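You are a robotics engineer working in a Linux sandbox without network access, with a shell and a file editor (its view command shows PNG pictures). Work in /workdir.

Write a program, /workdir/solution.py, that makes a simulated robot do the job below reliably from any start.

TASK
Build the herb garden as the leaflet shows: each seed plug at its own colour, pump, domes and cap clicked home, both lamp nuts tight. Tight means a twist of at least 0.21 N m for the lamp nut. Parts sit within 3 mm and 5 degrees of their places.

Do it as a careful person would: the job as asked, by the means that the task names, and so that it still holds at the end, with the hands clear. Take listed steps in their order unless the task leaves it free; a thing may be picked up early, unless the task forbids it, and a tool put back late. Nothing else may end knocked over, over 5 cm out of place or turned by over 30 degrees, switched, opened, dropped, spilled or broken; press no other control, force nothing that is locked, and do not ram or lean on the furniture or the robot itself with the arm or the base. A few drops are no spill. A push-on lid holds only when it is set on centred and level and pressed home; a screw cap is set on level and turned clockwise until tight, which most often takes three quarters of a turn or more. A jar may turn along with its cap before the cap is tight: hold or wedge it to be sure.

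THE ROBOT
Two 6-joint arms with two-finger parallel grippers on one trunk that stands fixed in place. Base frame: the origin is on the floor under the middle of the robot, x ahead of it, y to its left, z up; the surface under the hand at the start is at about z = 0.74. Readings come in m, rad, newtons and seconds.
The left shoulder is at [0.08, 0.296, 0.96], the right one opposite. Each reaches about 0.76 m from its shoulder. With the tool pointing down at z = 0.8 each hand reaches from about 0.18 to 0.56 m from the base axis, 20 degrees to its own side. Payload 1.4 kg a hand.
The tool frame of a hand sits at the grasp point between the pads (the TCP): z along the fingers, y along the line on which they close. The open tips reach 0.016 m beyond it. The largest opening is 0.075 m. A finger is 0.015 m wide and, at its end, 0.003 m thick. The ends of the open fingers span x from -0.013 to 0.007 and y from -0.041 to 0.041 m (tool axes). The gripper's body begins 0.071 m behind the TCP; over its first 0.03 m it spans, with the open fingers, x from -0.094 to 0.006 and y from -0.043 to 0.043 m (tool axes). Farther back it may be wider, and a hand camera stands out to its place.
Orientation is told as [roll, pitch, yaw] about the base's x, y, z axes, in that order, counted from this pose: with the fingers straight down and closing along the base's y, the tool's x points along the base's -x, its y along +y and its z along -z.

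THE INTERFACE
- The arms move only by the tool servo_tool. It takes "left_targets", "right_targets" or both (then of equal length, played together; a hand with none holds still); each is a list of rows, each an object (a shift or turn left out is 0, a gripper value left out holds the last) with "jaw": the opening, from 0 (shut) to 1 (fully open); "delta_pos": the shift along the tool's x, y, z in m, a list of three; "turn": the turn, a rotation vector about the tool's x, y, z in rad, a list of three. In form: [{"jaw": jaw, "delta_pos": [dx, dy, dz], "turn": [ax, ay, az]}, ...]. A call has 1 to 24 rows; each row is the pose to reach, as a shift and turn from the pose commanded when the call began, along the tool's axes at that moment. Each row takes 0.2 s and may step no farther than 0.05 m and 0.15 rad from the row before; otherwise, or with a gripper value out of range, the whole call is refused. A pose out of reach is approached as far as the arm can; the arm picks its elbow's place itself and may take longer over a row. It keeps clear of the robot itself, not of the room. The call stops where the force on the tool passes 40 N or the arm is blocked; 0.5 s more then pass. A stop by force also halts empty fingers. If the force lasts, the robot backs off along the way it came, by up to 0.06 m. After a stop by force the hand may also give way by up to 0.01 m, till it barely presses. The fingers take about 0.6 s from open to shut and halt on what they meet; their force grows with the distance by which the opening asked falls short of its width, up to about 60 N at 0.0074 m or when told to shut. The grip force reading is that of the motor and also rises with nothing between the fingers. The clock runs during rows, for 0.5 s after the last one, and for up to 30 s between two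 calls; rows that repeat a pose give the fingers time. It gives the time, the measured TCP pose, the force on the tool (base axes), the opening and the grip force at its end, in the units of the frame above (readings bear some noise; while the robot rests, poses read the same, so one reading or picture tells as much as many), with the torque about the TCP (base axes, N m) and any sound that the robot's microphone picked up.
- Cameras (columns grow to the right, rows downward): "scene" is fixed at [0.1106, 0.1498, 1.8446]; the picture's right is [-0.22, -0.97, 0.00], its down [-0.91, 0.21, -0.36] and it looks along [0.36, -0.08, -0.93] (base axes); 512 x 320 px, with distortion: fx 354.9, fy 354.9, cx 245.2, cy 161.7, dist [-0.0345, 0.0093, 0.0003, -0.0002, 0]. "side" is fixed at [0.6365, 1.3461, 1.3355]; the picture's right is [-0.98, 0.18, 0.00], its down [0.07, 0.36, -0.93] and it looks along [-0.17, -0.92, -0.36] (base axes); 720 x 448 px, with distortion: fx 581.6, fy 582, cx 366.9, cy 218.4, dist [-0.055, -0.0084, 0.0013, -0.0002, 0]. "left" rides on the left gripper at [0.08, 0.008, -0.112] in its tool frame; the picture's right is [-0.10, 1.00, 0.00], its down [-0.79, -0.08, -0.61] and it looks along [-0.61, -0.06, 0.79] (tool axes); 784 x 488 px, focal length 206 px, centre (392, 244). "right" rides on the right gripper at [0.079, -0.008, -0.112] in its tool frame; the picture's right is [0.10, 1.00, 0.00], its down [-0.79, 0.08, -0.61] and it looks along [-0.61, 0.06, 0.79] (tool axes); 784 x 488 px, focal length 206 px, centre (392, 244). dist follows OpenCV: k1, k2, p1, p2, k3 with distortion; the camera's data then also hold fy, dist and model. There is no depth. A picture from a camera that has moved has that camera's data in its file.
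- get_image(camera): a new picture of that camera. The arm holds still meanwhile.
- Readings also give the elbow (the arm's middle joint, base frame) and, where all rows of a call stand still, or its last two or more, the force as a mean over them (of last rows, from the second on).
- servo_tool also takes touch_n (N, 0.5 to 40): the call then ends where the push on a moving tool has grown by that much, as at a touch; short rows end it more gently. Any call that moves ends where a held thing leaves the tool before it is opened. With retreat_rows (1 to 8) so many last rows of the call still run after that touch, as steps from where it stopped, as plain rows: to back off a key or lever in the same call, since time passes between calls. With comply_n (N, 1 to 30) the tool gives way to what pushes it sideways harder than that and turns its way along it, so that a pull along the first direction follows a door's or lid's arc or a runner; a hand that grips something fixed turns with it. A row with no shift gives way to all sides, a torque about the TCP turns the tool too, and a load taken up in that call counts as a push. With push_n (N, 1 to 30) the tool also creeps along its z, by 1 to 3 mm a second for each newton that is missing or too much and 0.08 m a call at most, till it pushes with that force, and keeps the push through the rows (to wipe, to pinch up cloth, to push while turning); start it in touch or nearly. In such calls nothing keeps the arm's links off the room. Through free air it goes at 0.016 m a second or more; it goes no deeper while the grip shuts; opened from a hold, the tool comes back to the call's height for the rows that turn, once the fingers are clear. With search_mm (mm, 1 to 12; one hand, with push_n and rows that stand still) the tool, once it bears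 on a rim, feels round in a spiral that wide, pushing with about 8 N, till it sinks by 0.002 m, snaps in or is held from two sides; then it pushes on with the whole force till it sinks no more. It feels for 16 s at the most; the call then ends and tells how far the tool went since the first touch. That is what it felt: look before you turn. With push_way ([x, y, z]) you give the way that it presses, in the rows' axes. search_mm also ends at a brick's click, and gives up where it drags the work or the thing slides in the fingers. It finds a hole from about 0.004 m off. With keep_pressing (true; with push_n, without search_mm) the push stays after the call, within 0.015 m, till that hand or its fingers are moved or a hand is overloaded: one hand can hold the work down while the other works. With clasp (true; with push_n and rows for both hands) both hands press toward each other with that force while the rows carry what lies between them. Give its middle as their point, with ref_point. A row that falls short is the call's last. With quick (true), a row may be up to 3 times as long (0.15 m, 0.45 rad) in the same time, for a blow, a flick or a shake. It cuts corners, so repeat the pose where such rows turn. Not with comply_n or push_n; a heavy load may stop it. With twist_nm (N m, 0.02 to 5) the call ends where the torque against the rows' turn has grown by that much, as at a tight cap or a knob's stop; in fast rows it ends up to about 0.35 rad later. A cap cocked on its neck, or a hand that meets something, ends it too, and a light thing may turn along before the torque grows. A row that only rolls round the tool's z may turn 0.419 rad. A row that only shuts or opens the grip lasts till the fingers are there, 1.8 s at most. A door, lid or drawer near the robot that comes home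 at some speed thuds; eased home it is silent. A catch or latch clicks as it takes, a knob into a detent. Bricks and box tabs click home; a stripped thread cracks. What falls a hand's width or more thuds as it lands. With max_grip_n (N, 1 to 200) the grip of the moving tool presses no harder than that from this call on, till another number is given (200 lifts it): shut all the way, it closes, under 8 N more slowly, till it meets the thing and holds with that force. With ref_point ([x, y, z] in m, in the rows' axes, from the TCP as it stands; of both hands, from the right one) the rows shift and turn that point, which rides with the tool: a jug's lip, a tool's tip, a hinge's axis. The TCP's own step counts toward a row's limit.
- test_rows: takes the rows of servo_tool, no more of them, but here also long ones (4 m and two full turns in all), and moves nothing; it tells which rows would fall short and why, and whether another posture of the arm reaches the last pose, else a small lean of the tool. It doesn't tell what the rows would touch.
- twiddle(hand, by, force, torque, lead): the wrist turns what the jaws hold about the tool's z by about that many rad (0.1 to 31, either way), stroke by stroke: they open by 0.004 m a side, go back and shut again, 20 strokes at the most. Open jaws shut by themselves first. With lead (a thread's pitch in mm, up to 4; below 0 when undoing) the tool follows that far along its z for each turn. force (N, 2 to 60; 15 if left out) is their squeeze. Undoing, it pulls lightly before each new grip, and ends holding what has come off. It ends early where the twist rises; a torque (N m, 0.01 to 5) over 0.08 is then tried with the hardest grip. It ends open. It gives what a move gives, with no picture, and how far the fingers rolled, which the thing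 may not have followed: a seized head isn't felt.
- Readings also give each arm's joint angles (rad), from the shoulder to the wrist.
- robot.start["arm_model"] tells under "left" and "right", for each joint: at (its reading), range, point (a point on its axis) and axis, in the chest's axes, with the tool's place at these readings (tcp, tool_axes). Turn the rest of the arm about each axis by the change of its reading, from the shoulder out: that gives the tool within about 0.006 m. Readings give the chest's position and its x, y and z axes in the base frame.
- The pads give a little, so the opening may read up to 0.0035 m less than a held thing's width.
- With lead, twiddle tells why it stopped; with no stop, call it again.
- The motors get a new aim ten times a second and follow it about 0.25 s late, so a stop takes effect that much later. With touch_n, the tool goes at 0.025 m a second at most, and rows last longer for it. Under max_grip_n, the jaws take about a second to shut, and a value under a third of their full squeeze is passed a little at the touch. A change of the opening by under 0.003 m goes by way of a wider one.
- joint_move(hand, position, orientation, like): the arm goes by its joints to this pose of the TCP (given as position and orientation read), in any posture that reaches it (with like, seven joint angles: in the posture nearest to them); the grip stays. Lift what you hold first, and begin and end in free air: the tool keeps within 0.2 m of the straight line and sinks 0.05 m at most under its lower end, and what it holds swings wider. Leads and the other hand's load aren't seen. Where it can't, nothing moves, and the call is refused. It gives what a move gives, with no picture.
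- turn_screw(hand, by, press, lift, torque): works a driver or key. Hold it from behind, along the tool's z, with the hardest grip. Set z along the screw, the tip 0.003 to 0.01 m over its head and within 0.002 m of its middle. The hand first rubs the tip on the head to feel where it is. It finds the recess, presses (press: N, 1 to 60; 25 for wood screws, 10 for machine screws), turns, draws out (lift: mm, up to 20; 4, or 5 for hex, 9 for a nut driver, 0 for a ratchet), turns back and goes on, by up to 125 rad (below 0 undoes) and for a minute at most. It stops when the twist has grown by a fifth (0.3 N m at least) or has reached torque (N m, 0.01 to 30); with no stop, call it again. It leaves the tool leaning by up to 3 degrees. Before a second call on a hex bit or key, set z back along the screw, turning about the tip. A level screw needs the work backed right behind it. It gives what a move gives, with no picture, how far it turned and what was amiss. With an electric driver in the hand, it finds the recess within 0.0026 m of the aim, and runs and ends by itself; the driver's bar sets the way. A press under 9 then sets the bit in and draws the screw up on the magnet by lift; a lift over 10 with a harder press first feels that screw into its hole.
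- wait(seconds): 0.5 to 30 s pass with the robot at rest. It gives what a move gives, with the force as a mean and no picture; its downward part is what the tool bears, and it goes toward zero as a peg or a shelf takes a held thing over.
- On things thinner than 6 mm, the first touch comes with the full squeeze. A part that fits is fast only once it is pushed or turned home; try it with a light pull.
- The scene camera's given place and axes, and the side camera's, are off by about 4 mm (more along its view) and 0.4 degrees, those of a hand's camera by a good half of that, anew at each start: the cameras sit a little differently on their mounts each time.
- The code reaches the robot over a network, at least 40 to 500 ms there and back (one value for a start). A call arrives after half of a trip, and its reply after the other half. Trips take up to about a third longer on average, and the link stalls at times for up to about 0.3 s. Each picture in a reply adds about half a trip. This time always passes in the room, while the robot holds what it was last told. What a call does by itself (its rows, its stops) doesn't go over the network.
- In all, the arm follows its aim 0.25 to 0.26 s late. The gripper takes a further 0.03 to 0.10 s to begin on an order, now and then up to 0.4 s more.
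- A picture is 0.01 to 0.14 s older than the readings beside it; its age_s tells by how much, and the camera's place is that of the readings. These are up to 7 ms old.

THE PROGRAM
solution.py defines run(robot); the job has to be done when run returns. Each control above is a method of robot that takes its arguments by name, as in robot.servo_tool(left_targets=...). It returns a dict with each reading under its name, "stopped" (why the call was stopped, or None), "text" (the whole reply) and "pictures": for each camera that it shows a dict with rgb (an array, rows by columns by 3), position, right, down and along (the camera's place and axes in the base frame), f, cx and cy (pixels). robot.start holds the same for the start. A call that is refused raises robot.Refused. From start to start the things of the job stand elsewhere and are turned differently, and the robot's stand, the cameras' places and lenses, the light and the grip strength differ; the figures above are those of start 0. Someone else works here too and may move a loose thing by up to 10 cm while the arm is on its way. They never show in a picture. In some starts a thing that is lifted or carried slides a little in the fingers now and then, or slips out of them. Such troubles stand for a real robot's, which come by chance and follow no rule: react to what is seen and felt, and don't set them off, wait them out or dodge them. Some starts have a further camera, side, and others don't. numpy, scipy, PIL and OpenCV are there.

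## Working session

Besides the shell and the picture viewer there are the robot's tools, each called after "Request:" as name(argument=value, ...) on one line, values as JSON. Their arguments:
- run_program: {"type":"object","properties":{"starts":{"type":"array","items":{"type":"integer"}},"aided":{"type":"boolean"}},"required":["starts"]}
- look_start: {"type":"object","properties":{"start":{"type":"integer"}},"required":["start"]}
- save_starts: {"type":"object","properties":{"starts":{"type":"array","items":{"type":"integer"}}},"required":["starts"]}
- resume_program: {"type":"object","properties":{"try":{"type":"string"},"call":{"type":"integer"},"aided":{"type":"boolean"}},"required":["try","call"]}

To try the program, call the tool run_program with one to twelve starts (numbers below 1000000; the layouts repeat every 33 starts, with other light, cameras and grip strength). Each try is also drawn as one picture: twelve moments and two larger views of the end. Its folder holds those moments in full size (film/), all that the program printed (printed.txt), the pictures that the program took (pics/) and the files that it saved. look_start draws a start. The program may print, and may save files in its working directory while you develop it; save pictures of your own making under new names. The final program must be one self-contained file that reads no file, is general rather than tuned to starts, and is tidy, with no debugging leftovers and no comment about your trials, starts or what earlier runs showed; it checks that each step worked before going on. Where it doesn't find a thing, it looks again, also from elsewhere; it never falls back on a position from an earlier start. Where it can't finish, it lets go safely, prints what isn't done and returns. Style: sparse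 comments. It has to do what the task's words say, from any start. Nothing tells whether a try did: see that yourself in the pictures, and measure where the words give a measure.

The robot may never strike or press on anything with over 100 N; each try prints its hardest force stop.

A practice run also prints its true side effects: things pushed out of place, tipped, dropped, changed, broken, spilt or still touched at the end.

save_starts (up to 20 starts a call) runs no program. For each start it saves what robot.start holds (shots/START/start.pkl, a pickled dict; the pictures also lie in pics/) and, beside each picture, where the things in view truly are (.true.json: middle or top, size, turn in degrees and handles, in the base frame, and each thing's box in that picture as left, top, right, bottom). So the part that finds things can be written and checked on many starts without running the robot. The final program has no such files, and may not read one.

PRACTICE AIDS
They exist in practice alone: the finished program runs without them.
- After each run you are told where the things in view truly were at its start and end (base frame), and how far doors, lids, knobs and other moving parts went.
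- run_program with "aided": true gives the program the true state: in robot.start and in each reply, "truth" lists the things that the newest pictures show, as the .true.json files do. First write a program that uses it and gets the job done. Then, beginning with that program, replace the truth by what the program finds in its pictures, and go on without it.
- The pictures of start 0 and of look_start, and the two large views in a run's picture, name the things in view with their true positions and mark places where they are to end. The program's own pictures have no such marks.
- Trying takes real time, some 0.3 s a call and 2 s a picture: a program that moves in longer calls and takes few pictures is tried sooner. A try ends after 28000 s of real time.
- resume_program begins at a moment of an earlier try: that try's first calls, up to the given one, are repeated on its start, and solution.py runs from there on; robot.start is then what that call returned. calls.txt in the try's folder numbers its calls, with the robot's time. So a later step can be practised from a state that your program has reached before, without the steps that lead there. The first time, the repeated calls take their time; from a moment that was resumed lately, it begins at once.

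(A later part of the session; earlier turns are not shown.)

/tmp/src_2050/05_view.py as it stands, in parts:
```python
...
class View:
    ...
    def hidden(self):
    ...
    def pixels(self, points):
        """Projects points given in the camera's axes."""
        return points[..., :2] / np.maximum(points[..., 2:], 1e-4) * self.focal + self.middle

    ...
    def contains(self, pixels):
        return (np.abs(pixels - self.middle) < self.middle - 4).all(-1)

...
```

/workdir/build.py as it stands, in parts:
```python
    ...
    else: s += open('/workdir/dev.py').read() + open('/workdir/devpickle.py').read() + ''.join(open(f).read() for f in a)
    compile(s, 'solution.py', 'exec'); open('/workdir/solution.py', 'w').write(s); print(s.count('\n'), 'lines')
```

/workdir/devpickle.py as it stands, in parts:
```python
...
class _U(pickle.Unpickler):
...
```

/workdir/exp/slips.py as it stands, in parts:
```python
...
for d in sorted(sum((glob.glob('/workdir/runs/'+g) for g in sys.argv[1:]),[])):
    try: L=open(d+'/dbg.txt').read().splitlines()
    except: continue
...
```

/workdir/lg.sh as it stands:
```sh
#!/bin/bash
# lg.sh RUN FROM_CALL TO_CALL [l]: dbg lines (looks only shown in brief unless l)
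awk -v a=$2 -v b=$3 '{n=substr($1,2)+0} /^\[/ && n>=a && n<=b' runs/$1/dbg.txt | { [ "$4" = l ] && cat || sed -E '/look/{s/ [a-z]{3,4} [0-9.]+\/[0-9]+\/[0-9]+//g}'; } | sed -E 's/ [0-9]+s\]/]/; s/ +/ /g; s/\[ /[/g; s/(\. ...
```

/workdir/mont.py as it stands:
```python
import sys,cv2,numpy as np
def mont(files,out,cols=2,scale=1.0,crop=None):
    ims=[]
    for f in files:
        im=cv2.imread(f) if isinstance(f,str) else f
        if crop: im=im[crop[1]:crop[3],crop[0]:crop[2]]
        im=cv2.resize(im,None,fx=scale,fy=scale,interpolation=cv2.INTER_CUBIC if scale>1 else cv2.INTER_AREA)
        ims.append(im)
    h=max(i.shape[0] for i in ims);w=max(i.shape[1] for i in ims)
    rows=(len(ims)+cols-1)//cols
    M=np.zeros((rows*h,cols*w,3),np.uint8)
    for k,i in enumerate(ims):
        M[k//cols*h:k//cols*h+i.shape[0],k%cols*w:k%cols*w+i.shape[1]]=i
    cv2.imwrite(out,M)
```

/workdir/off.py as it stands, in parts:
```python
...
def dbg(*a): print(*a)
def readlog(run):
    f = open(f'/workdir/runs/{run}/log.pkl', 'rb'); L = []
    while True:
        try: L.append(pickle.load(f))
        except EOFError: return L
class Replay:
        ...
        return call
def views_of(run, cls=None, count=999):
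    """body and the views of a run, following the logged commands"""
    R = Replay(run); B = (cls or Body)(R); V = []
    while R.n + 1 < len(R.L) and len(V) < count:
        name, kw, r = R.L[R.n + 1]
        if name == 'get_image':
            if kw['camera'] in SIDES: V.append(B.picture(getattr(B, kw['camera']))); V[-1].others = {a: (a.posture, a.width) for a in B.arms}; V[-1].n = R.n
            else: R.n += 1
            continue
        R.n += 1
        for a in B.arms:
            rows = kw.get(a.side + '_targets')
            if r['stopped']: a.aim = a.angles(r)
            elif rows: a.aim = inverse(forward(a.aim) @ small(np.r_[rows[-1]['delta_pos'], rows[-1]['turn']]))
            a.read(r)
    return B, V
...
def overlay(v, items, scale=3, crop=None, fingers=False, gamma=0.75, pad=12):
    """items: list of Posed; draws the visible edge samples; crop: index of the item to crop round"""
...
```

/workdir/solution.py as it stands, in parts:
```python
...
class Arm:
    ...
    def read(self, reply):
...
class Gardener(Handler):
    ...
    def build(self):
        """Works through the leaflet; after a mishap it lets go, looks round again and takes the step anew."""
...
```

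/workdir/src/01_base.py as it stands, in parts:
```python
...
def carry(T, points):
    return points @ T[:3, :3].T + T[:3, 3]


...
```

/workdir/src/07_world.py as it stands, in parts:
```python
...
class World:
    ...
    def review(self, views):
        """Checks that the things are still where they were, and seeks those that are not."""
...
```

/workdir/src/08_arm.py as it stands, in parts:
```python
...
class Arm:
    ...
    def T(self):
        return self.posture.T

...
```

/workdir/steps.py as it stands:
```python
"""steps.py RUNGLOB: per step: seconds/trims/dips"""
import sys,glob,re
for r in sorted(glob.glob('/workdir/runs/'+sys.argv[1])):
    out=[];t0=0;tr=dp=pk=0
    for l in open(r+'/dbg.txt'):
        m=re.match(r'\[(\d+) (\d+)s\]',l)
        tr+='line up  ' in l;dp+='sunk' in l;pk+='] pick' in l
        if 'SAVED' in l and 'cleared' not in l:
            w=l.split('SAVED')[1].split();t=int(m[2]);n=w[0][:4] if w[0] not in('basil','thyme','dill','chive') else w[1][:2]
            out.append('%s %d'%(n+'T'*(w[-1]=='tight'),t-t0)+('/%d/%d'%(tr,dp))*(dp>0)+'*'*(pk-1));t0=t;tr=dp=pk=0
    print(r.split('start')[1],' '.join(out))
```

```bash
cd /workdir; cat devpickle.py; sed -n 1,36p dev.py; sed -n 45,70p dev.py
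```

```text
Belief.__getstate__ = lambda s: dict(s.__dict__, blocks=dict(s.blocks))
Belief.__setstate__ = lambda s, d: s.__dict__.update(d, blocks=weakref.WeakValueDictionary(d['blocks']))
import io
class _P(pickle.Pickler):
    def persistent_id(s, o):
        if isinstance(o, type) and globals().get(o.__name__) is o and o.__module__ in (__name__, 'builtins') : return ('c', o.__name__)
        if isinstance(o, Shape):
            for k, v in SHAPES.items():
                if v is o: return ('s', k)
class _U(pickle.Unpickler):
    def persistent_load(s, p): return globals()[p[1]] if p[0] == 'c' else SHAPES[p[1]]
def dumps(o): f = io.BytesIO(); _P(f).dump(o); return f.getvalue()
def load_state(run, name, robot=None):
    G = _U(open(f'/workdir/runs/{run}/state_{name}.pkl', 'rb')).load(); G.robot = robot; return G


# ---- development harness
import pickle, time, sys, traceback
np.set_printoptions(precision=3, suppress=True, linewidth=170)
class Recorder:
    def __init__(s, robot):
        s._r = robot; s.start = robot.start; s.Refused = robot.Refused; s._f = open('log.pkl', 'wb'); s.n = 0; s.t = 0
        s._put('start', {}, robot.start)
    def _put(s, name, kw, r):
        r = dict(r); r['pictures'] = {k: {a: b for a, b in v.items() if a != 'rgb'} for k, v in (r.get('pictures') or {}).items()}
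        s.t = r.get('time_s', s.t)
        pickle.dump((name, kw, r), s._f); s._f.flush()
    def __getattr__(s, name):
        f = getattr(s._r, name)
        def call(**kw):
            if s.t > _CAP: raise RuntimeError('sim time cap')
            r = f(**kw); s.n += 1; s._put(name, kw, r); return r
        return call
_REC = None
_CAP = 2400
_DBG = None
def dbg(*a):
    global _DBG
    if _DBG is None: _DBG = open('dbg.txt', 'w')
    print('[%d %.0fs]' % (_REC.n, _REC.t) if _REC else '', *a, file=_DBG, flush=True)
def dbg2(*a): pass
def dbg_reply(r):
    extra = [l for l in r['text'].splitlines() if not l.startswith(('time_s', 'left_', 'right_', 'chest', 'left joints', 'right joints', 'stops so far'))]
    if extra: dbg('    >>', ' | '.join(extra)[:300])
def dbg_route(slack, n):
    if slack < 0 or n > 25: dbg("tight route", slack, n)
def dbg_trim(arm, step): pass
def dbg_view(G, view, things, matches, marks):
    dbg('    look', view.arm.side[0], *['%s %.2f/%d/%d' % (t.kind.upper() if t in things else t.kind[:4], m.support, m.amount, m.surprise) for t, m in zip(marks + list(things), matches)])
    pickle.dump((_REC.n, view.arm.side, view.T, view.posture.T, view.arm.width, view.arm.balance, [(t.kind, t.T, t in things) for t in G.world.things]), _VIEWS); _VIEWS.flush()
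    _REC = Recorder(robot)
    try: (globals().get('main') or _run)(_REC)
    except Exception: dbg(traceback.format_exc()); print(traceback.format_exc()[-150:])
    dbg('cpu', time.process_time())
```

```bash
cd /workdir; cat > exp/rep.py <<'E'
"""rep.py RUN CALL...: replays the run's own program and saves (G, views[, thing]) before the review/reconsider at these calls -> cache/r_RUN_CALL.pkl"""
import sys,os,re,glob,pickle,cv2
run=sys.argv[1];calls=sorted(map(int,sys.argv[2:]));D=f'/workdir/runs/{run}'
g={'__name__':'sol'};exec(compile(open(D+'/solution.py').read(),'sol','exec'),g)
for k in [k for k in g if k.startswith('dbg')]: g[k]=lambda *a:None
src=open('/workdir/off.py').read();exec(src[src.index('def readlog'):src.index('def views_of')])
saved=[(int(m[1]),m[2]) for m in re.finditer(r'\[(\d+) \d+s\] SAVED (.*)',open(D+'/dbg.txt').read()) if m[2]!='cleared' and int(m[1])<calls[0]]
R=Replay(run);R.n,name=saved[-1];G=g['load_state'](run,name,R)
def hook(f):
    def h(s,*a):
        if R.n in calls:
            G.robot=None;open(f'/workdir/cache/r_{run}_{R.n}.pkl','wb').write(g['dumps']((G,*a)));G.robot=R;print('saved',run,R.n)
        if R.n>=calls[-1]: sys.exit()
        return f(s,*a)
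    return h
W=g['World'];W.review=hook(W.review);W.reconsider=hook(W.reconsider)
G.build()
E
(timeout 200 python exp/rep.py 034_start264 220 786; timeout 200 python exp/rep.py 034_start278 551) 2>&1 | tail -4 & (timeout 200 python exp/rep.py 034_start271 409;  timeout 200 python exp/rep.py 034_start281 672;) 2>&1 | tail -4; wait; df -h /workdir | tail -1
```

```text
saved 034_start271 409
saved 034_start281 672
  File "sol", line 1428, in picture
  File "<string>", line 15, in call
AssertionError: (236, 'servo_tool', 'get_image')
saved 034_start278 551
/dev/vda        252G   11G   71G  14% /
```

```bash
cd /workdir; timeout 200 python exp/rep.py 034_start264 786 2>&1 | tail -1; cat > exp/rv.py <<'E'
"""rv.py RUN_CALL[:x,y,z] ...: reruns a saved review; with a point, crops of it from the best views -> v/a.png"""
import sys;sys.path[:0]=['/workdir','/workdir/exp']
import off
from off import *
def load(name): return off._U(open(f'/workdir/cache/r_{name}.pkl','rb')).load()
if __name__=='__main__':
  ims=[]
  for a in [a for a in sys.argv[1:] if a[0]!='-']:
    a=a.split(':');G,views=load(a[0]);print('==',a[0],len(views))
    if '-v' in sys.argv: off.dbg2=print
    t=time.process_time()
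    if '-n' not in sys.argv: G.world.review(views);print('cpu %.1f'%(time.process_time()-t))
    if len(a)>1:
        p=np.array(eval(a[1]));r=float(a[2]) if len(a)>2 else 0.06
        def px(v): return v.pixels(carry(inv(v.T),p))
        for v in sorted([v for v in views if v.contains(px(v)) and not v.hidden[int(px(v)[1]),int(px(v)[0])]],key=lambda v:norm(v.T[:3,3]-p))[:4]:
            c=px(v);s=r*206/carry(inv(v.T),p)[2];ims.append(overlay(v,[],160/s,(*(c-s),*(c+s))))
  if ims: mont(ims,'/workdir/v/a.png',4)
E
timeout 250 python exp/rv.py -v 034_start278_551:0.316,0.13,0.748:0.12 034_start264_786:0.339,0.318,0.748:0.12 034_start271_409:0.475,-0.286,0.757 | sed -E 's/ +/ /g; s/(\.[0-9][0-9])[0-9]+/\1/g' | awk '/^ ?(post|basket) \[[^]]*\] [0-9.]+$/{c=$NF;next}{print $0,c}' | cut -c1-90
```

```text
saved 034_start264 786
== 034_start278_551 14 
 sought bar 0.00 0.93 [ 2.63 -3.43 -4.91 -5.07 -1.02 0.14] 
gone post 
 post [0.48 0.16 0.78] support 0.34 alike 0.80 amount 529 
in its seat? 0.25 
 post [0.29 0.21 0.74 ] support 0.24 alike 0.80 amount 511 0.22
 post [ 0.29 -0.15 0.73] support 0.25 alike 0.80 amount 660 0.20
 post [0.29 0.12 0.73] support 0.21 alike 0.80 amount 653 0.20
 post [ 0.30 -0.04 0.74] support 0.28 alike 0.80 amount 615 0.19
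 post [0.49 0.03 0.80] support 0.28 alike 0.80 amount 639 0.19
 post [0.37 0.05 0.73] support 0.31 alike 0.80 amount 597 0.19
 post [ 0.37 -0.30 0.74] support 0.24 alike 0.80 amount 495 0.18
 post [ 0.39 -0.53 0.74] support 0.33 alike 0.80 amount 507 0.18
 post [0.49 0.07 0.81] support 0.27 alike 0.80 amount 630 0.18
 post [ 0.41 -0.01 0.74] support 0.37 alike 0.80 amount 663 0.18
 post [ 0.30 -0.19 0.74] support 0.29 alike 0.80 amount 579 0.18
 post [0.49 0.01 0.80] support 0.27 alike 0.80 amount 645 0.18
 post [ 0.26 -0.20 0.74] support 0.19 alike 0.80 amount 551 0.17
 post [ 0.66 -0.15 0.74] support 0.54 alike 0.80 amount 435 0.56
 post [ 0.66 -0.13 0.74] support 0.55 alike 0.80 amount 428 0.55
 post [ 0.66 -0.18 0.74] support 0.53 alike 0.80 amount 440 0.53
 post [ 0.66 -0.11 0.74] support 0.55 alike 0.80 amount 426 0.53
 post [0.66 0.08 0.74] support 0.54 alike 0.80 amount 426 0.52
 post [ 0.66 -0.06 0.74] support 0.55 alike 0.80 amount 422 0.51
 post [ 0.66 -0.03 0.74] support 0.56 alike 0.80 amount 436 0.49
 post [ 0.66 -0.04 0.74] support 0.54 alike 0.80 amount 418 0.48
 post [0.66 0.06 0.74] support 0.64 alike 0.80 amount 430 0.48
 post [0.67 0.21 0.74] support 0.62 alike 0.80 amount 438 0.47
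 post [0.67 0.19 0.74] support 0.61 alike 0.80 amount 437 0.47
 post [ 0.66 -0.02 0.74] support 0.55 alike 0.80 amount 422 0.46
 post [0.66 0.08 0.74] support 0.64 alike 0.80 amount 415 0.45
 post [ 0.34 -0.31 0.74 ] support 0.28 alike 0.80 amount 541 0.28
 post [0.26 0.05 0.73] support 0.21 alike 0.80 amount 541 0.23
 post [ 0.34 -0.13 0.74] support 0.22 alike 0.80 amount 633 0.22
 post [ 0.29 -0.44 0.74] support 0.23 alike 0.80 amount 502 0.21
 post [ 0.36 -0.30 0.74] support 0.25 alike 0.80 amount 522 0.20
 post [ 0.30 -0.19 0.73] support 0.27 alike 0.80 amount 589 0.20
 post [0.27 0.09 0.74] support 0.28 alike 0.80 amount 651 0.19
 post [0.51 0.36 0.74] support 0.18 alike 0.80 amount 568 0.19
 post [ 0.27 -0.10 0.73] support 0.24 alike 0.80 amount 702 0.18
 post [0.29 0.04 0.74] support 0.22 alike 0.80 amount 663 0.18
 post [ 0.37 -0.53 0.73] support 0.20 alike 0.80 amount 536 0.18
 post [0.25 0.37 0.73] support 0.22 alike 0.80 amount 411 0.18
 post [ 0.29 -0.13 0.74] support 0.25 alike 0.80 amount 675 0.18
 post [0.53 0.01 0.81] support 0.44 alike 0.80 amount 554 0.36
 post [ 0.53 -0.02 0.81] support 0.43 alike 0.80 amount 545 0.35
 post [0.53 0.16 0.81] support 0.47 alike 0.80 amount 553 0.35
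 post [0.53 0.03 0.81] support 0.42 alike 0.80 amount 537 0.34
 post [0.53 0.00 0.81] support 0.44 alike 0.80 amount 564 0.34
 post [0.53 0.14 0.81] support 0.47 alike 0.80 amount 594 0.34
 post [0.53 0.12 0.81] support 0.47 alike 0.80 amount 593 0.33
 post [ 0.53 -0.04 0.81] support 0.43 alike 0.80 amount 534 0.33
 post [0.53 0.10 0.81 ] support 0.47 alike 0.80 amount 592 0.33
 post [0.53 0.04 0.81] support 0.45 alike 0.80 amount 597 0.33
 post [0.53 0.02 0.81] support 0.44 alike 0.80 amount 581 0.33
 post [0.54 0.07 0.81] support 0.63 alike 0.80 amount 595 0.33
 post [0.53 0.05 0.75] support 0.41 alike 0.79 amount 131 0.29
pin False [ 0. 0. -0.97 -0.58 5.39 0. ] 0.29
found post [0.54 0.07 0.81] 0.49 90 0.29
cpu 5.6 0.29
== 034_start264_786 14 0.29
gone post 0.29
 post [0.44 0.22 0.78] support 0.30 alike 0.80 amount 563 0.29
in its seat? 0.22 0.29
 post [ 0.28 -0.18 0.73] support 0.30 alike 0.80 amount 521 0.32
 post [ 0.36 -0.11 0.74] support 0.30 alike 0.80 amount 597 0.24
 post [ 0.24 -0.28 0.74] support 0.34 alike 0.80 amount 474 0.22
 post [0.29 0.26 0.74] support 0.27 alike 0.80 amount 524 0.21
 post [0.22 0.13 0.73] support 0.33 alike 0.80 amount 537 0.21
 post [0.22 0.35 0.74] support 0.29 alike 0.80 amount 471 0.19
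 post [ 0.56 -0.21 0.74] support 0.29 alike 0.80 amount 474 0.19
 post [0.29 0.31 0.73] support 0.32 alike 0.80 amount 518 0.18
 post [ 0.27 -0.04 0.73] support 0.25 alike 0.80 amount 609 0.18
 post [0.68 0.08 0.73] support 0.49 alike 0.80 amount 388 0.17
 post [0.21 0.48 0.73] support 0.31 alike 0.80 amount 201 0.17
 post [0.27 0.42 0.74] support 0.21 alike 0.80 amount 500 0.17
 post [0.29 0.20 0.73] support 0.27 alike 0.80 amount 594 0.17
 post [ 0.69 -0.07 0.74] support 0.60 alike 0.80 amount 408 0.53
 post [ 0.69 -0.01 0.74] support 0.60 alike 0.80 amount 415 0.53
 post [ 0.69 -0.04 0.74] support 0.60 alike 0.80 amount 414 0.53
 post [ 0.70 -0.10 0.74] support 0.60 alike 0.80 amount 404 0.53
 post [0.68 0.01 0.74] support 0.61 alike 0.80 amount 426 0.53
 post [0.68 0.04 0.74] support 0.61 alike 0.80 amount 405 0.53
 post [ 0.70 -0.13 0.74] support 0.60 alike 0.80 amount 402 0.52
 post [ 0.70 -0.17 0.74] support 0.58 alike 0.80 amount 414 0.51
 post [0.68 0.06 0.74] support 0.60 alike 0.80 amount 390 0.51
 post [ 0.69 -0.01 0.74] support 0.61 alike 0.80 amount 409 0.50
 post [0.68 0.08 0.74] support 0.57 alike 0.80 amount 384 0.46
 post [ 0.69 -0.03 0.74] support 0.62 alike 0.80 amount 402 0.45
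 post [ 0.69 -0.05 0.74] support 0.57 alike 0.80 amount 392 0.39
pin False [ 0. 0. 6.37 2.11 -7.26 0. ] 0.39
found post [0.68 0.01 0.74] 0.46 90 0.39
cpu 2.5 0.39
== 034_start271_409 14 0.39
 basket [ 0.47 -0.12 0.77] support 0.28 alike 0.27 amount 184 0.39
in its seat? 0.07 0.39
 basket [ 0.68 -0.18 0.73] support 0.29 alike 0.48 amount 108 0.30
 basket [ 0.68 -0.06 0.73] support 0.28 alike 0.48 amount 130 0.29
 basket [0.69 0.03 0.73] support 0.24 alike 0.47 amount 122 0.29
 basket [ 0.67 -0.17 0.74] support 0.24 alike 0.48 amount 118 0.26
 basket [ 0.67 -0.21 0.74 ] support 0.30 alike 0.46 amount 104 0.26
 basket [0.70 0.07 0.75] support 0.20 alike 0.31 amount 180 0.41
 basket [ 0.70 -0.22 0.75] support 0.33 alike 0.77 amount 113 0.40
 basket [0.71 0.03 0.75] support 0.28 alike 0.68 amount 147 0.39
 basket [ 0.71 -0.01 0.75 ] support 0.30 alike 0.70 amount 137 0.39
 basket [ 0.71 -0.05 0.75] support 0.30 alike 0.69 amount 143 0.38
 basket [ 0.68 -0.18 0.73] support 0.29 alike 0.48 amount 108 0.30
 basket [ 0.68 -0.06 0.73] support 0.28 alike 0.48 amount 130 0.29
 basket [0.69 0.03 0.73] support 0.24 alike 0.47 amount 122 0.29
 basket [ 0.67 -0.17 0.74] support 0.24 alike 0.48 amount 118 0.26
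 basket [ 0.67 -0.21 0.74 ] support 0.30 alike 0.46 amount 104 0.26
 basket [0.70 0.07 0.75] support 0.20 alike 0.31 amount 180 0.41
 basket [ 0.70 -0.22 0.75] support 0.33 alike 0.77 amount 113 0.40
 basket [0.71 0.03 0.75] support 0.28 alike 0.68 amount 147 0.39
 basket [ 0.71 -0.01 0.75 ] support 0.30 alike 0.70 amount 137 0.39
 basket [ 0.71 -0.05 0.75] support 0.30 alike 0.69 amount 143 0.38
 basket [ 0.68 -0.18 0.73] support 0.29 alike 0.48 amount 108 0.30
 basket [ 0.68 -0.06 0.73] support 0.28 alike 0.48 amount 130 0.29
 basket [0.69 0.03 0.73] support 0.24 alike 0.47 amount 122 0.29
 basket [ 0.67 -0.17 0.74] support 0.24 alike 0.48 amount 118 0.26
 basket [ 0.67 -0.21 0.74 ] support 0.30 alike 0.46 amount 104 0.26
 basket [0.70 0.07 0.75] support 0.20 alike 0.31 amount 180 0.41
 basket [ 0.70 -0.22 0.75] support 0.33 alike 0.77 amount 113 0.40
 basket [0.71 0.03 0.75] support 0.28 alike 0.68 amount 147 0.39
 basket [ 0.71 -0.01 0.75 ] support 0.30 alike 0.70 amount 137 0.39
 basket [ 0.71 -0.05 0.75] support 0.30 alike 0.69 amount 143 0.38
 basket [ 0.66 -0.19 0.73] support 0.20 alike 0.29 amount 132 0.19
 basket [ 0.66 -0.16 0.74] support 0.20 alike 0.32 amount 128 0.17
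 basket [0.33 0.13 0.75] support 0.17 alike 0.47 amount 264 0.16
 basket [0.33 0.18 0.75 ] support 0.15 alike 0.52 amount 287 0.15
 basket [0.33 0.16 0.75] support 0.21 alike 0.52 amount 260 0.15
 basket [ 0.70 -0.23 0.75] support 0.15 alike 0.58 amount 112 0.39
 basket [ 0.70 -0.21 0.75] support 0.17 alike 0.52 amount 106 0.37
 basket [ 0.71 -0.10 0.75] support 0.12 alike 0.54 amount 131 0.36
 basket [ 0.43 -0.10 0.75] support 0.11 alike 0.28 amount 244 0.36
 basket [0.43 0.10 0.75] support 0.07 alike 0.30 amount 232 0.36
 basket [ 0.49 -0.10 0.80] support 0.35 alike 0.53 amount 259 0.17
 basket [ 0.32 -0.00 0.73] support 0.20 alike 0.35 amount 351 0.13
 basket [0.32 0.09 0.75] support 0.19 alike 0.39 amount 338 0.12
 basket [ 0.49 -0.13 0.80] support 0.42 alike 0.62 amount 272 0.12
 basket [ 0.38 -0.05 0.74] support 0.15 alike 0.16 amount 327 0.11
 basket [ 0.49 -0.12 0.82] support 0.37 alike 0.59 amount 261 0.38
 basket [ 0.52 -0.11 0.81] support 0.43 alike 0.63 amount 303 0.34
 basket [ 0.50 -0.10 0.81] support 0.28 alike 0.59 amount 259 0.32
 basket [ 0.51 -0.10 0.81] support 0.17 alike 0.35 amount 281 0.26
 basket [ 0.49 -0.13 0.76] support 0.42 alike 0.38 amount 34 0.23
cpu 5.8 0.23
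```

View /workdir/v/a.png

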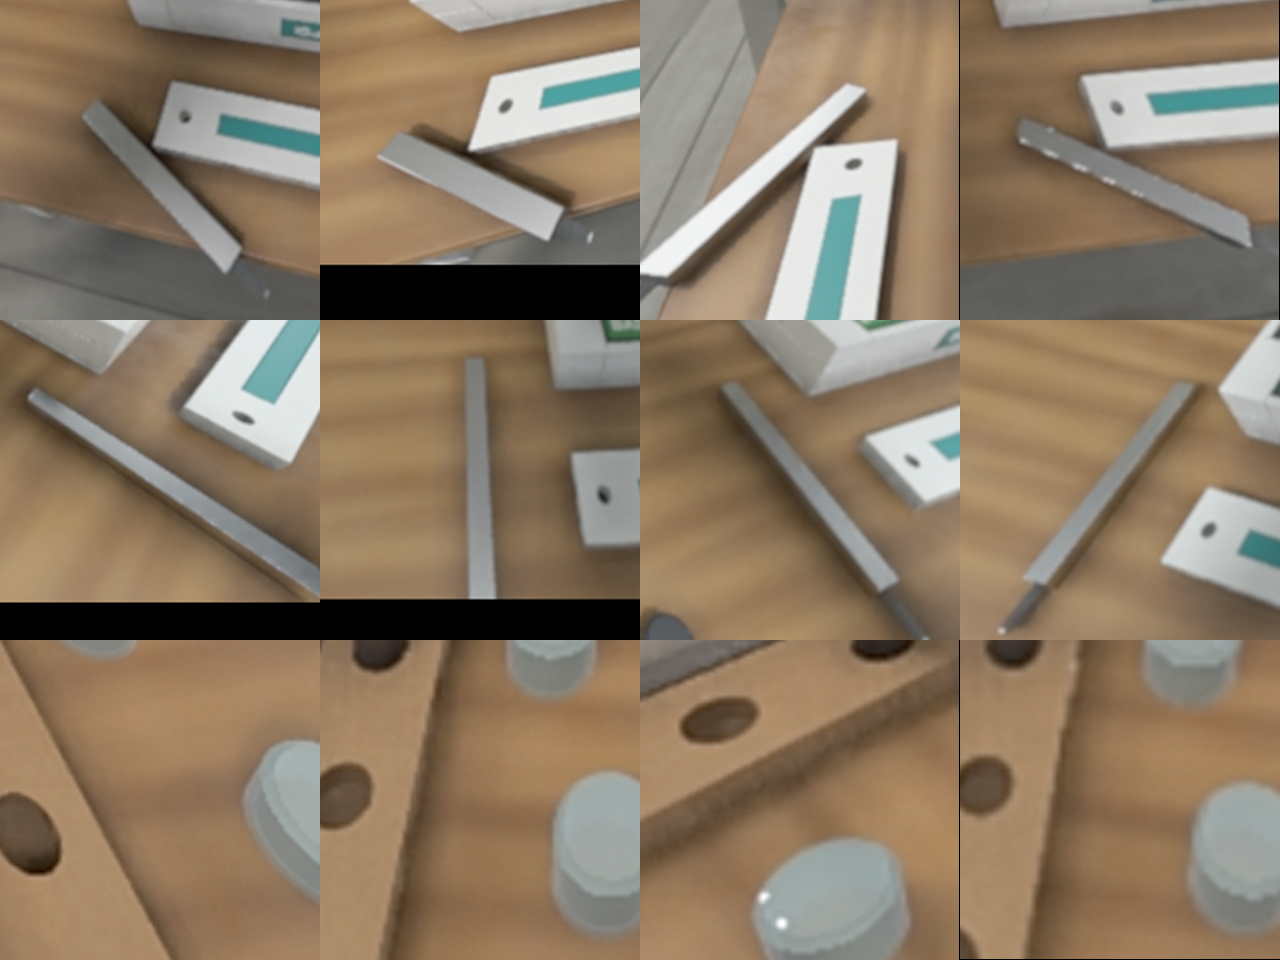

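```bash
cd /workdir; timeout 250 python exp/rv.py -n 034_start271_409:0.49,-0.12,0.82 034_start264_220:0.367,0.284,0.759;  ./lg.sh 034_start271 518 630 | grep -v -E "approach|TOUR|its seat" | cut -c1-140| head -24; grep -h reconsidered runs/034*/dbg.txt | sed -E 's/ +/ /g; s/[(),'"'"']//g' | cut -c1-130
```

```text
== 034_start271_409 14
== 034_start264_220 14
[541] sought bar 0.00 0.96 [7.82 -2.02 5.44 -6.42 -0.45 -0.16]
[541] found basket [0.52 -0.11 0.81] 0.28 76
[548] reconsidered basket was 0.25 [('0.60', [0.9, 0.4, 0.2]), ('0.59', [0.9, 0.4, 0.2]), ('0.59', [0.9, 0.4, 0.3]), ('0.28', [0.8, 0.4, 0.4
[548] in seat [-2.61 28.11 27.96] [-24.78 49.68]
[548] pick basket right lean 90 cost 1.4 [0.48 -0.12 0.81]
[550] look r BASKET 0.86/99/2
[552] gripped basket [-1.00] spare 26
[554] look r BASKET 0.80/115/1
[554] in hand [-2.2 0.20 0.64 -0.10 -1.21 0.06]
[554] set down basket [0.46 -0.44 0.75]
[556] look r BASKET 0.90/121/0
[560] look r BASKET 0.93/115/1
[560] in seat [300.80 5.18 -37.34] [-46.41 30.56]
[560] pick basket right lean 57 cost 2.3 [0.46 -0.44 0.75]
[562] look r BASKET 0.95/100/9
[565] gripped basket [-0.80] spare 26
[567] look r BASKET 0.93/122/0
[567] in hand [-1.10 0.11 0.26 -0.02 -0.17 -0.10]
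[568] >> stopped in row 14 (right hand): the held thing left the tool; the commanded pose is now the measured one
[569] resynced left None
[570] resynced right None
[570] MISHAP in hand a move was stopped
[571] MISHAP chive basket a move was stopped
[596] found basket [0.49 -0.27 0.75] 0.72 76
[71 134s] reconsidered pump was 0.31 [0.38 [0.0 -0.0 -1.0] 0.32 [-0.0 0.0 1.0] 0.32 [-0.0 0.0 1.0] 0.31 [-0.2 -1.0 -0.0] 0.31 [-0.
[179 341s] reconsidered pump was 0.44 [0.70 [0.5 0.9 0.0] 0.70 [0.5 0.9 0.0] 0.69 [0.5 0.9 0.0] 0.62 [-0.5 -0.9 -0.0] 0.61 [-0.5 -
[228 431s] reconsidered pump was 0.48 [0.51 [-0.0 1.0 -0.0] 0.51 [-0.0 1.0 -0.0] 0.50 [-0.0 1.0 0.0] 0.48 [0.0 -1.0 -0.0] 0.48 [0.
[789 1360s] reconsidered post was 0.40 [0.43 [0.1 -1.0 0.0] 0.40 [-0.0 1.0 -0.0] 0.37 [-0.1 -1.0 0.1] 0.34 [-0.4 0.9 0.1] 0.34 [-0
[569 1016s] reconsidered post was 0.64 [0.64 [0.0 -0.0 1.0] 0.64 [-0.0 -0.0 1.0] 0.63 [0.0 -0.0 1.0] 0.63 [0.0 -0.0 1.0] 0.63 [-0.
[587 1002s] reconsidered post was 0.62 [0.62 [0.0 -0.0 1.0] 0.62 [0.0 -0.0 1.0] 0.62 [0.0 -0.0 1.0] 0.58 [0.0 -0.0 1.0] 0.55 [-0.0
[108 179s] reconsidered nut was 0.73 [0.76 [-0.0 -0.0 1.0] 0.74 [0.0 0.0 -1.0] 0.73 [0.0 -0.0 1.0] 0.73 [0.0 -0.0 1.0] 0.59 [0.8 -
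[548 834s] reconsidered basket was 0.25 [0.60 [0.9 0.4 0.2] 0.59 [0.9 0.4 0.2] 0.59 [0.9 0.4 0.3] 0.28 [0.8 0.4 0.4] 0.25 [-1.0 -0
[603 914s] reconsidered basket was 0.74 [0.74 [-0.9 -0.4 0.2] 0.74 [-0.9 -0.4 0.2] 0.74 [-0.9 -0.4 0.2] 0.73 [-0.9 -0.4 0.2] 0.30 
[134 237s] reconsidered basket was 0.59 [0.60 [-0.0 -0.0 1.0] 0.59 [-0.0 -0.0 1.0] 0.59 [-0.0 -0.0 1.0] 0.20 [0.1 0.1 -1.0] 0.16 [
[556 932s] reconsidered post was 0.41 [0.41 [-0.0 -1.0 -0.0] 0.41 [-0.0 -1.0 -0.0] 0.40 [-0.0 -1.0 -0.0] 0.34 [0.0 1.0 -0.0] 0.32 
[138 246s] reconsidered pump was 0.69 [0.71 [-0.0 0.0 1.0] 0.69 [-0.0 0.0 1.0] 0.69 [-0.0 0.0 1.0] 0.69 [-0.0 0.0 1.0] 0.68 [-0.0 
[400 782s] reconsidered dome was 0.61 [0.61 [-0.2 0.1 1.0] 0.54 [-0.1 0.0 1.0] 0.52 [0.0 0.0 1.0] 0.44 [0.9 0.4 -0.0] 0.44 [1.0 0.
[679 1308s] reconsidered post was 0.66 [0.66 [-0.3 1.0 0.0] 0.66 [-0.3 1.0 0.0] 0.65 [-0.3 1.0 0.0] 0.53 [0.3 -1.0 0.0] 0.52 [0.3 
[83 138s] reconsidered nut was 0.72 [0.72 [-0.0 0.0 1.0] 0.72 [-0.0 0.0 1.0] 0.72 [-0.0 0.0 1.0] 0.62 [0.0 -0.0 -1.0] 0.41 [0.9 0.
[57 111s] reconsidered pump was 0.69 [0.71 [-0.0 0.0 1.0] 0.69 [-0.0 0.0 1.0] 0.68 [-0.0 0.0 1.0] 0.68 [-0.0 0.0 1.0] 0.68 [-0.0 0
[171 299s] reconsidered pump was 0.66 [0.68 [-0.0 0.0 1.0] 0.68 [-0.0 -0.0 1.0] 0.67 [0.0 0.0 1.0] 0.67 [-0.0 -0.0 1.0] 0.66 [-0.0
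```

View /workdir/v/a.png

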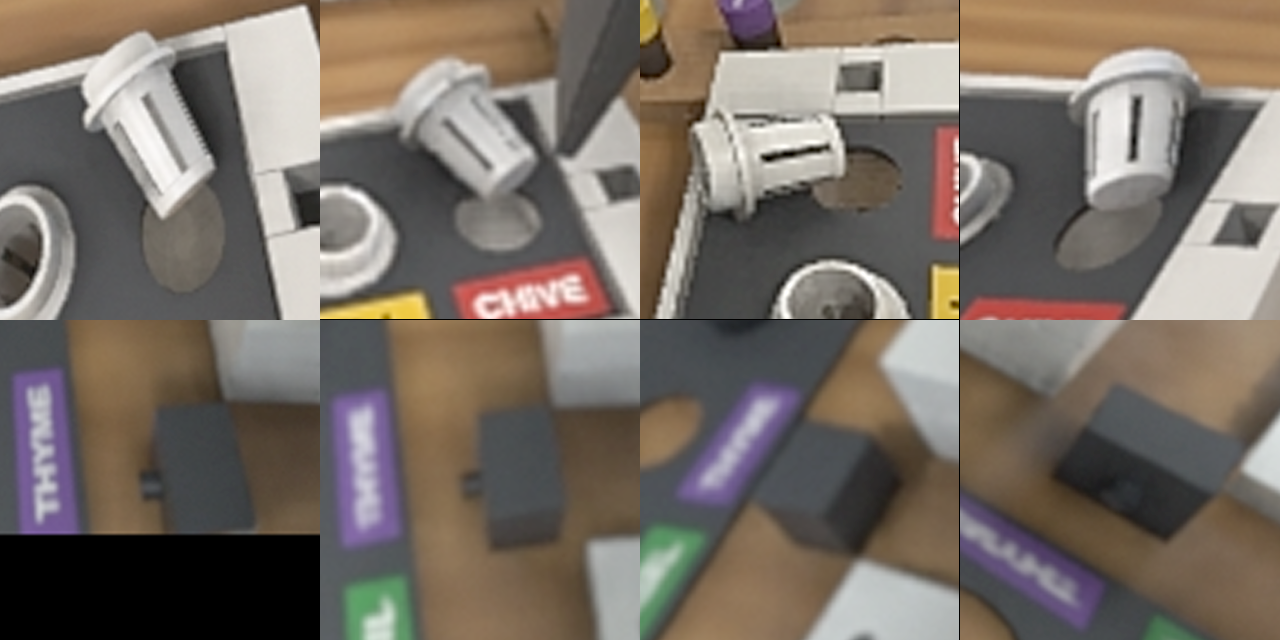

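```bash
cd /workdir
./lg.sh 034_start267 596 638 | grep -E "line up seen|sought|sunk|MISHAP" | cut -c1-100 | head -14; echo; ./lg.sh 034_start272 505 546 | grep -E "line up|sought|sunk|MISHAP" | cut -c1-70 | tail -24; echo; ./lg.sh 034_start283 545 620 | grep -E "line up|sought|sunk|MISHAP|tilt|holds" | sed -E 's/turn 0.00 //; s/line up//' | cut -c1-60 | paste - - | head -44
```

```text
[600] sought post 0.00 0.88 [18.60 -2.89 0.18 -0.21 -3.57 -3.72]
[600] line up seen [4.81 20.45] turn 4.17 tilt [4.62 0.42] height 7.6
[606] sought post 0.53 0.80 [-23.43 0.52 8.34 -0.75 3.83 5.79]
[607] line up seen [0.53 -24.81] turn -4.46 tilt [-3.54 1.47] height 9.1
[615] line up seen [0.02 7.62] turn 0.40 tilt [2.68 0.67] height 7.4
[618] line up seen [-0.79 -1.66] turn 0.53 tilt [0.77 0.99] height 7.4
[621] line up seen [0.18 2.68] turn 0.78 tilt [1.47 0.81] height 7.2
[625] line up seen [1.36 2.68 ] turn 0.91 tilt [1.65 0.60] height 7.0
[628] line up seen [-0.70 -1.96 ] turn 1.02 tilt [0.14 1.06] height 7.0
[631] line up seen [0.35 2.18] turn 1.12 tilt [0.99 0.78] height 7.0
[634] line up seen [0.31 -7.59] turn -0.41 tilt [-0.95 0.96] height 7.2
[637] line up seen [-0.85 -1.26] turn -0.58 tilt [0.86 1.08] height 7.5
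[638] MISHAP in hand a part cannot be lined up with its place

[526] sought post 0.84 0.91 [4.00 -1.36 -0. -1.02 -10.84 -4.10]
[526] line up seen [-1.82 -4.1 ] turn 4.96 tilt [12.32 -0.86] height 3
[527] line up [-0.17 -1.09] turn -0.06 tilt [11.97 -0.71] height 3.1
[528] line up [1.14 1.34] turn 0.07 tilt [11.69 -0.55] height 3.2
[529] line up [-1.82 1.70] turn -0.00 tilt [11.65 -0.98] height 3.1
[530] line up [-1.40 0.13] turn -0.02 tilt [11.94 -0.96] height 3.2
[531] line up [2.15 -3.08] turn -0.25 tilt [12.15 -0.34] height 3.3
[532] line up [3.36 1.54] turn 0.15 tilt [11.67 -0.26] height 3.6
[533] line up [-0.31 -0.65 ] turn -0.18 tilt [11.84 -0.74] height 3.5
[534] sought post 0.31 0.62 [-19.79 15.52 0.88 9.01 12.06 -3.32]
[535] sought post 0.32 0.83 [14.91 -18.71 -0.45 -10.07 0.81 8.63]
[535] line up seen [-0.48 3.68] turn -5.78 tilt [-0.83 0.66 ] height -
[536] line up [0.29 5.44] turn -5.54 tilt [-1.13 0.17 ] height 2.4
[537] line up [0.58 -1.58] turn -0.43 tilt [-0.34 0.29] height 2.1
[538] line up [-0.47 1.27] turn -0.14 tilt [-0.63 0.09] height 2.1
[539] line up [0.00 -1.95] turn -0.22 tilt [-0.04 0.12] height 2.1
[540] line up [-1.39 -0.42] turn -0.22 tilt [-0.34 -0.04] height 2.0
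[541] line up [2.39 -0.40] turn -0.19 tilt [-0.37 0.51] height 2.1
[542] line up [0.73 -0.12] turn -0.06 tilt [-0.41 0.27] height 2.1
[543] sought post 0.77 0.89 [1.11 1.81 9.7 -0.22 -0.68 1.03]
[544] line up seen [3.36 -1.29] turn 1.08 tilt [0.29 -0.32] height 10.
[545] line up [0.96 -1.81] turn 0.80 tilt [0.06 -0.55] height 9.9
[546] line up [1.02 0.85] turn 0.92 tilt [-0.17 -0.61] height 9.9
[546] MISHAP in hand a part cannot be lined up with its place

[545]  seen [0.87 0.10] tilt [0.37 -0.38] height 2.3	[545]  seen [-1.77 0.15 ] tilt [0.37 -0.38] height 4.5
[546] sunk -0.8	[547] sunk -1.0
[550]  seen [0.63 1.50] tilt [0.27 -0.26] height 0.3	[550]  seen [-2.76 1.55] tilt [0.27 -0.26] height 3.8
[551]  [0.77 1.37] tilt [0.24 -0.44] height 1.1	[551]  [-2.86 1.41] tilt [0.24 -0.44] height 4.6
[552]  [0.87 1.51] tilt [0.23 -0.43] height 1.2	[552]  [-2.90 1.55] tilt [0.23 -0.43] height 4.6
[553]  [0.67 1.54 ] tilt [0.22 -0.42] height 1.3	[553]  [-2.84 1.57] tilt [0.22 -0.42] height 4.6
[554]  [0.63 1.04] tilt [0.21 -0.42] height 1.5	[554]  [-2.95 1.08] tilt [0.21 -0.42] height 4.6
[555]  [0.44 1.25] tilt [0.21 -0.42] height 2.1	[555]  [-2.90 1.28] tilt [0.21 -0.42] height 4.6
[556]  [0.18 1.21] tilt [0.22 -0.13] height 1.7	[556]  [-1.29 1.24] tilt [0.22 -0.13] height 4.7
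[557]  [0.84 1.71] tilt [0.27 -0.91] height 5.6	[557]  [-2.48 1.76 ] tilt [0.27 -0.91] height 7.7
[558]  [0.73 1.66] tilt [0.28 -0.67] height 5.0	[558]  [-1.10 1.70] tilt [0.28 -0.67] height 8.1
[559]  [0.55 1.65] tilt [0.28 -0.67] height 4.9	[559]  [-1.10 1.69] tilt [0.28 -0.67] height 8.1
[560]  [0.24 0.31] tilt [0.28 -0.66] height 5.2	[560]  [-0.56 0.34] tilt [0.28 -0.66] height 8.1
[562]  seen [0.79 1. ] tilt [0.07 -1.10] height 5.0	[562]  seen [-2.14 1.03] tilt [0.07 -1.10] height 8.4
[563]  [0.63 1.53] tilt [0.07 -0.94] height 5.1	[563]  [-1.95 1.57] tilt [0.07 -0.94] height 8.3
[564]  [0.8 1.58] tilt [0.07 -0.96] height 4.9	[564]  [-2.06 1.62] tilt [0.07 -0.96] height 8.6
[565]  [0.54 1.36] tilt [0.07 -0.88] height 5.0	[565]  [-1.66 1.39] tilt [0.07 -0.88] height 8.3
[566]  [0.69 0.67] tilt [0.07 -0.83] height 4.8	[566]  [-0.99 0.69] tilt [0.07 -0.83] height 8.5
[568]  seen [0.93 1.20] tilt [0.09 -1.02] height 4.9	[568]  seen [-1.93 1.23] tilt [0.09 -1.02] height 8.8
[569]  [1.06 1.73] tilt [0.09 -0.96] height 5.1	[569]  [-1.69 1.76] tilt [0.09 -0.96] height 8.8
[570]  [1.21 2.22] tilt [0.10 -0.93] height 4.9	[570]  [-1.78 2.25] tilt [0.10 -0.93] height 8.7
[571]  [1.10 1.70] tilt [0.09 -0.88] height 4.9	[571]  [-1.19 1.72] tilt [0.09 -0.88] height 8.6
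[573]  seen [0.98 1.68] tilt [0.13 -0.84 ] height 4.9	[573]  seen [-1.84 1.71] tilt [0.13 -0.84 ] height 8.8
[574]  [0.95 2.08] tilt [0.15 -0.76] height 5.0	[574]  [-2.04 2.13] tilt [0.15 -0.76] height 8.8
[575]  [0.89 1.81] tilt [0.15 -0.70] height 4.9	[575]  [-1.75 1.85] tilt [0.15 -0.70] height 8.8
[576]  [1.09 1.95] tilt [0.14 -0.67] height 4.7	[576]  [-1.66 2. ] tilt [0.14 -0.67] height 8.7
[577]  [0.91 1.78] tilt [0.15 -0.64] height 4.9	[577]  [-1.46 1.82] tilt [0.15 -0.64] height 8.8
[579]  seen [0.86 1.76] tilt [0.19 -0.72] height 4.7	[579]  seen [-1.81 1.80] tilt [0.19 -0.72] height 9.0
[580]  [0.74 1.22] tilt [0.16 -0.65] height 4.1	[580]  [-1.22 1.24] tilt [0.16 -0.65] height 6.3
[582]  seen [0.84 1.36] tilt [0.49 -0.87] height 4.4	[582]  seen [-1.96 1.40] tilt [0.49 -0.87] height 6.4
[583] sunk -0.6	[584] sunk -0.6
[587]  seen [-0.20 3.99] tilt [-0.02 -0.98] height 1.0	[587]  seen [-3.32 1.22 ] tilt [-0.02 -0.98] height 4.5
[588]  [0.29 4.37] tilt [0.02 -1.00] height 1.5	[588]  [-3.15 1.62 ] tilt [0.02 -1.00] height 4.8
[589]  [0.62 4.18 ] tilt [0.02 -1.04] height 1.9	[589]  [-2.98 1.42] tilt [0.02 -1.04] height 4.9
[590]  [0.37 4.30] tilt [0.04 -1.24] height 3.2	[590]  [-3.44 1.55] tilt [0.04 -1.24] height 6.1
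[591]  [3.39 3.07] tilt [0.29 -0.17] height 1.6	[591]  [1.34 0.34] tilt [0.29 -0.17] height 4.8
[592]  [4.17 3.92] tilt [0.36 -0.62] height 4.5	[592]  [-0.51 1.22] tilt [0.36 -0.62] height 5.9
[593]  [-0.39 1.84] tilt [0.47 -1.50] height 3.6	[593]  [-3.97 -0.89] tilt [0.47 -1.50] height 5.7
[594]  [3.93 3.89] tilt [0.22 -0.41] height 3.4	[594]  [0.98 1.18] tilt [0.22 -0.41] height 6.4
[595]  [-1.54 2.18] tilt [0.49 -1.76] height 2.8	[595]  [-5.16 -0.54] tilt [0.49 -1.76] height 6.6
[596]  [2.89 3.04] tilt [0.34 -0.49] height 2.5	[596]  [0.11 0.33] tilt [0.34 -0.49] height 6.4
[597]  [-0.23 2.32] tilt [0.57 -1.51] height 2.2	[597]  [-3.60 -0.38] tilt [0.57 -1.51] height 7.3
[598]  [2.33 1.92] tilt [0.58 -0.66] height 1.8	[598]  [-0.04 -0.77] tilt [0.58 -0.66] height 6.0
[599]  [3.26 2.26] tilt [0.69 -0.71] height 2.3	[599]  [-0.46 -0.43] tilt [0.69 -0.71] height 5.6
```

```bash
cd /workdir; python steps.py "034_*" | cut -c1-250; for r in 265 267 272 273 279 283 285 289; do echo -n "$r: "; awk '/SAVED post 2/{f=1} /SAVED lamp bar/{f=0} f' runs/034_start$r/dbg.txt | awk '/line up seen/{s++} /line up/{n++} /sunk/{printf "(%d,%d) %s ",n/2,s/2,$NF;n=s=0} /\] tilt|studs|end holds|MISHAP/{$1=$2="";printf "%s | ",$0}'; echo; done
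```

```text
264 surv 28 tank 239***** pump 325/40/14**** deck 35 ba 39/3/1 ba 34/3/1 ba 32/2/1 ba 31/2/1 pl 29/4/2 pl 42/6/2 pl 69/5/2* pl 36/5/2 do 59/3/2* do 59/2/2* do 49/9/2 do 52/3/2* cap 42/1/1
265 surv 29 tank 208***** pump 54/8/5 deck 37 ba 31/2/1 ba 29/2/1 ba 32/2/1 ba 28/3/1 pl 38/6/2 pl 31/4/2 pl 35/4/2 pl 31/3/2 do 28/1/2 do 39/5/2 do 41/7/2 do 77/5/2* cap 36/3/1 post 51/8/1 post 241/27/1** lamp 34/0/1 nut 44/2/1 nut 42/3/1 nutsT 281
267 surv 29 tank 184***** pump 64/15/5 deck 33 ba 30/3/1 ba 28/2/1 ba 38/3/1 ba 29/1/1 pl 33/6/2 pl 32/6/2 pl 64/3/2* pl 30/4/2 do 63/4/2* do 64/16/4 do 37/5/2 do 55/6/2* cap 31/1/1 post 276/35/3** post 39/0/1 lamp 40/8/1 nut 48/2/1 nut 36/1/1 nutsT 
271 surv 25 tank 203***** pump 153/64/16 deck 91* ba 27/5/1 ba 23/2/1 ba 28/2/1
272 surv 26 tank 175**** pump 55/9/4 deck 36 ba 31/2/1 ba 30/4/1 ba 29/2/1 ba 31/1/1 pl 24/4/2 pl 40/9/2 pl 31/4/2 pl 57/4/2* do 59/6/2* do 36/4/2 do 28/2/2 do 55/7/2* cap 31/3/1 post 126/29/1* post 48/8/1 lamp 70/2/1 nut 34/0/1 nut 33/0/1 nutsT 232
273 surv 28 tank 161**** pump 113/16/4 deck 29 ba 34/2/1 ba 29/2/1 ba 28/2/1 ba 35/4/1 pl 30/4/2 pl 37/6/2 pl 31/3/2 pl 31/7/2 do 61/3/2* do 52/8/2 do 39/8/2 do 30/2/2 cap 36/1/1 post 79/7/1* post 46/5/1 lamp 83/6/1 nut 44/2/1 nut 36/0/1 nutsT 229
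278 surv 27 tank 163**** pump 58/16/3 deck 44 ba 26/3/1 ba 30/1/1 ba 31/3/1 ba 28/1/1 pl 44/6/2 pl 40/5/2 pl 35/6/2 pl 34/3/2 do 66/7/2* do 85/11/2* do 43/7/2 do 48/3/2* cap 39/4/1
279 surv 27 tank 162**** pump 114/15/5* deck 31 ba 26/2/1 ba 26/2/1 ba 34/2/1 ba 35/2/1 pl 34/6/2 pl 37/4/2 pl 38/7/2 pl 33/5/2 do 80/7/6* do 66/6/2* do 71/4/2* do 49/9/4 cap 35/3/2 post 86/10/1* post 38/2/1 lamp 55/26/1 nut 47/4/1 nut 36/2/1 nutsT 3
281 surv 34 tank 185**** pump 53/8/2 deck 54 ba 35/5/1 ba 34/3/1 ba 36/2/1 ba 43/4/1 pl 47/4/2 pl 43/5/2 pl 37/5/2 pl 35/4/2 do 202/17/5** do 75/4/2* do 82/10/2* do 61/13/2 cap 41/2/1 post 286/31/1** post 67/9/2
283 surv 25 tank 126*** pump 28/2/2 deck 29 ba 28/3/1 ba 22/2/1 ba 26/2/1 ba 26/2/1 pl 38/4/2 pl 38/6/2 pl 27/4/2 pl 31/6/2 do 67/9/2* do 47/4/2 do 34/6/2 do 34/5/2 cap 47/3/1 post 67/4/1* post 41/0/1 lamp 225/144/5 nut 50/5/1 nut 45/6/1 nutsT 294
285 surv 25 tank 181**** pump 58/14/6 deck 30 ba 29/2/1 ba 27/3/1 ba 26/3/1 ba 25/2/1 pl 39/5/2 pl 30/4/2 pl 70/4/2** pl 29/4/2 do 62/7/2* do 29/1/2 do 29/2/2 do 35/2/2 cap 34/1/1 post 70/3/1* post 40/4/1 lamp 49/30/1 nut 40/2/1 nut 42/5/1 nutsT 273
289 surv 27 tank 195**** pump 134/12/2* deck 62* ba 26/3/1 ba 27/2/1 ba 28/2/1 ba 35/3/1 pl 36/4/2 pl 42/6/2 pl 38/4/2 pl 37/4/2 do 92/12/4* do 72/5/2* do 42/5/2 do 76/12/8* cap 56/6/7 post 79/4/1* post 45/5/1 lamp 51/22/1 nut 49/8/1 nut 47/2/1 nutsT
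265:   end holds [10, 10] |   tilt 0.0 | (1,1) 6.6   studs [24.273 24.608] | 
267:   end holds [10, 10] |   tilt 0.0 | (7,3) 6.1   studs [23.987 24.108] | 
272:   end holds [10, 10] |   tilt 0.0 |   MISHAP lamp bar a move was stopped |   end holds [0, 0] |   tilt 0.0 | (3,2) 6.4   studs [24.77 24.211] | 
273:   end holds [10, 10] |   tilt 0.0 |   MISHAP lamp bar a move was stopped |   end holds [10, 0] |   tilt 0.0 | (5,2) 4.7   studs [24.468 24.288] | 
279:   end holds [-10, 20] |   tilt 6.0 | (17,4) 4.1   studs [21.833 23.883] | 
283:   end holds [-20, -10] |   tilt 0.0 | (16,4) -0.8 (0,0) -1.0 (28,6) -0.6 (0,0) -0.6   MISHAP lamp bar a part cannot be lined up with its place |   end holds [40, 10] |   tilt 0.0 | (41,3) 5.7   studs [24.75 24.238] | 
285:   end holds [20, 10] |   tilt 0.0 | (20,5) 7.0   studs [23.753 25.501] | 
289:   end holds [-10, -10] |   tilt 0.0 | (16,5) 5.8   studs [22.521 23.933] | 
```

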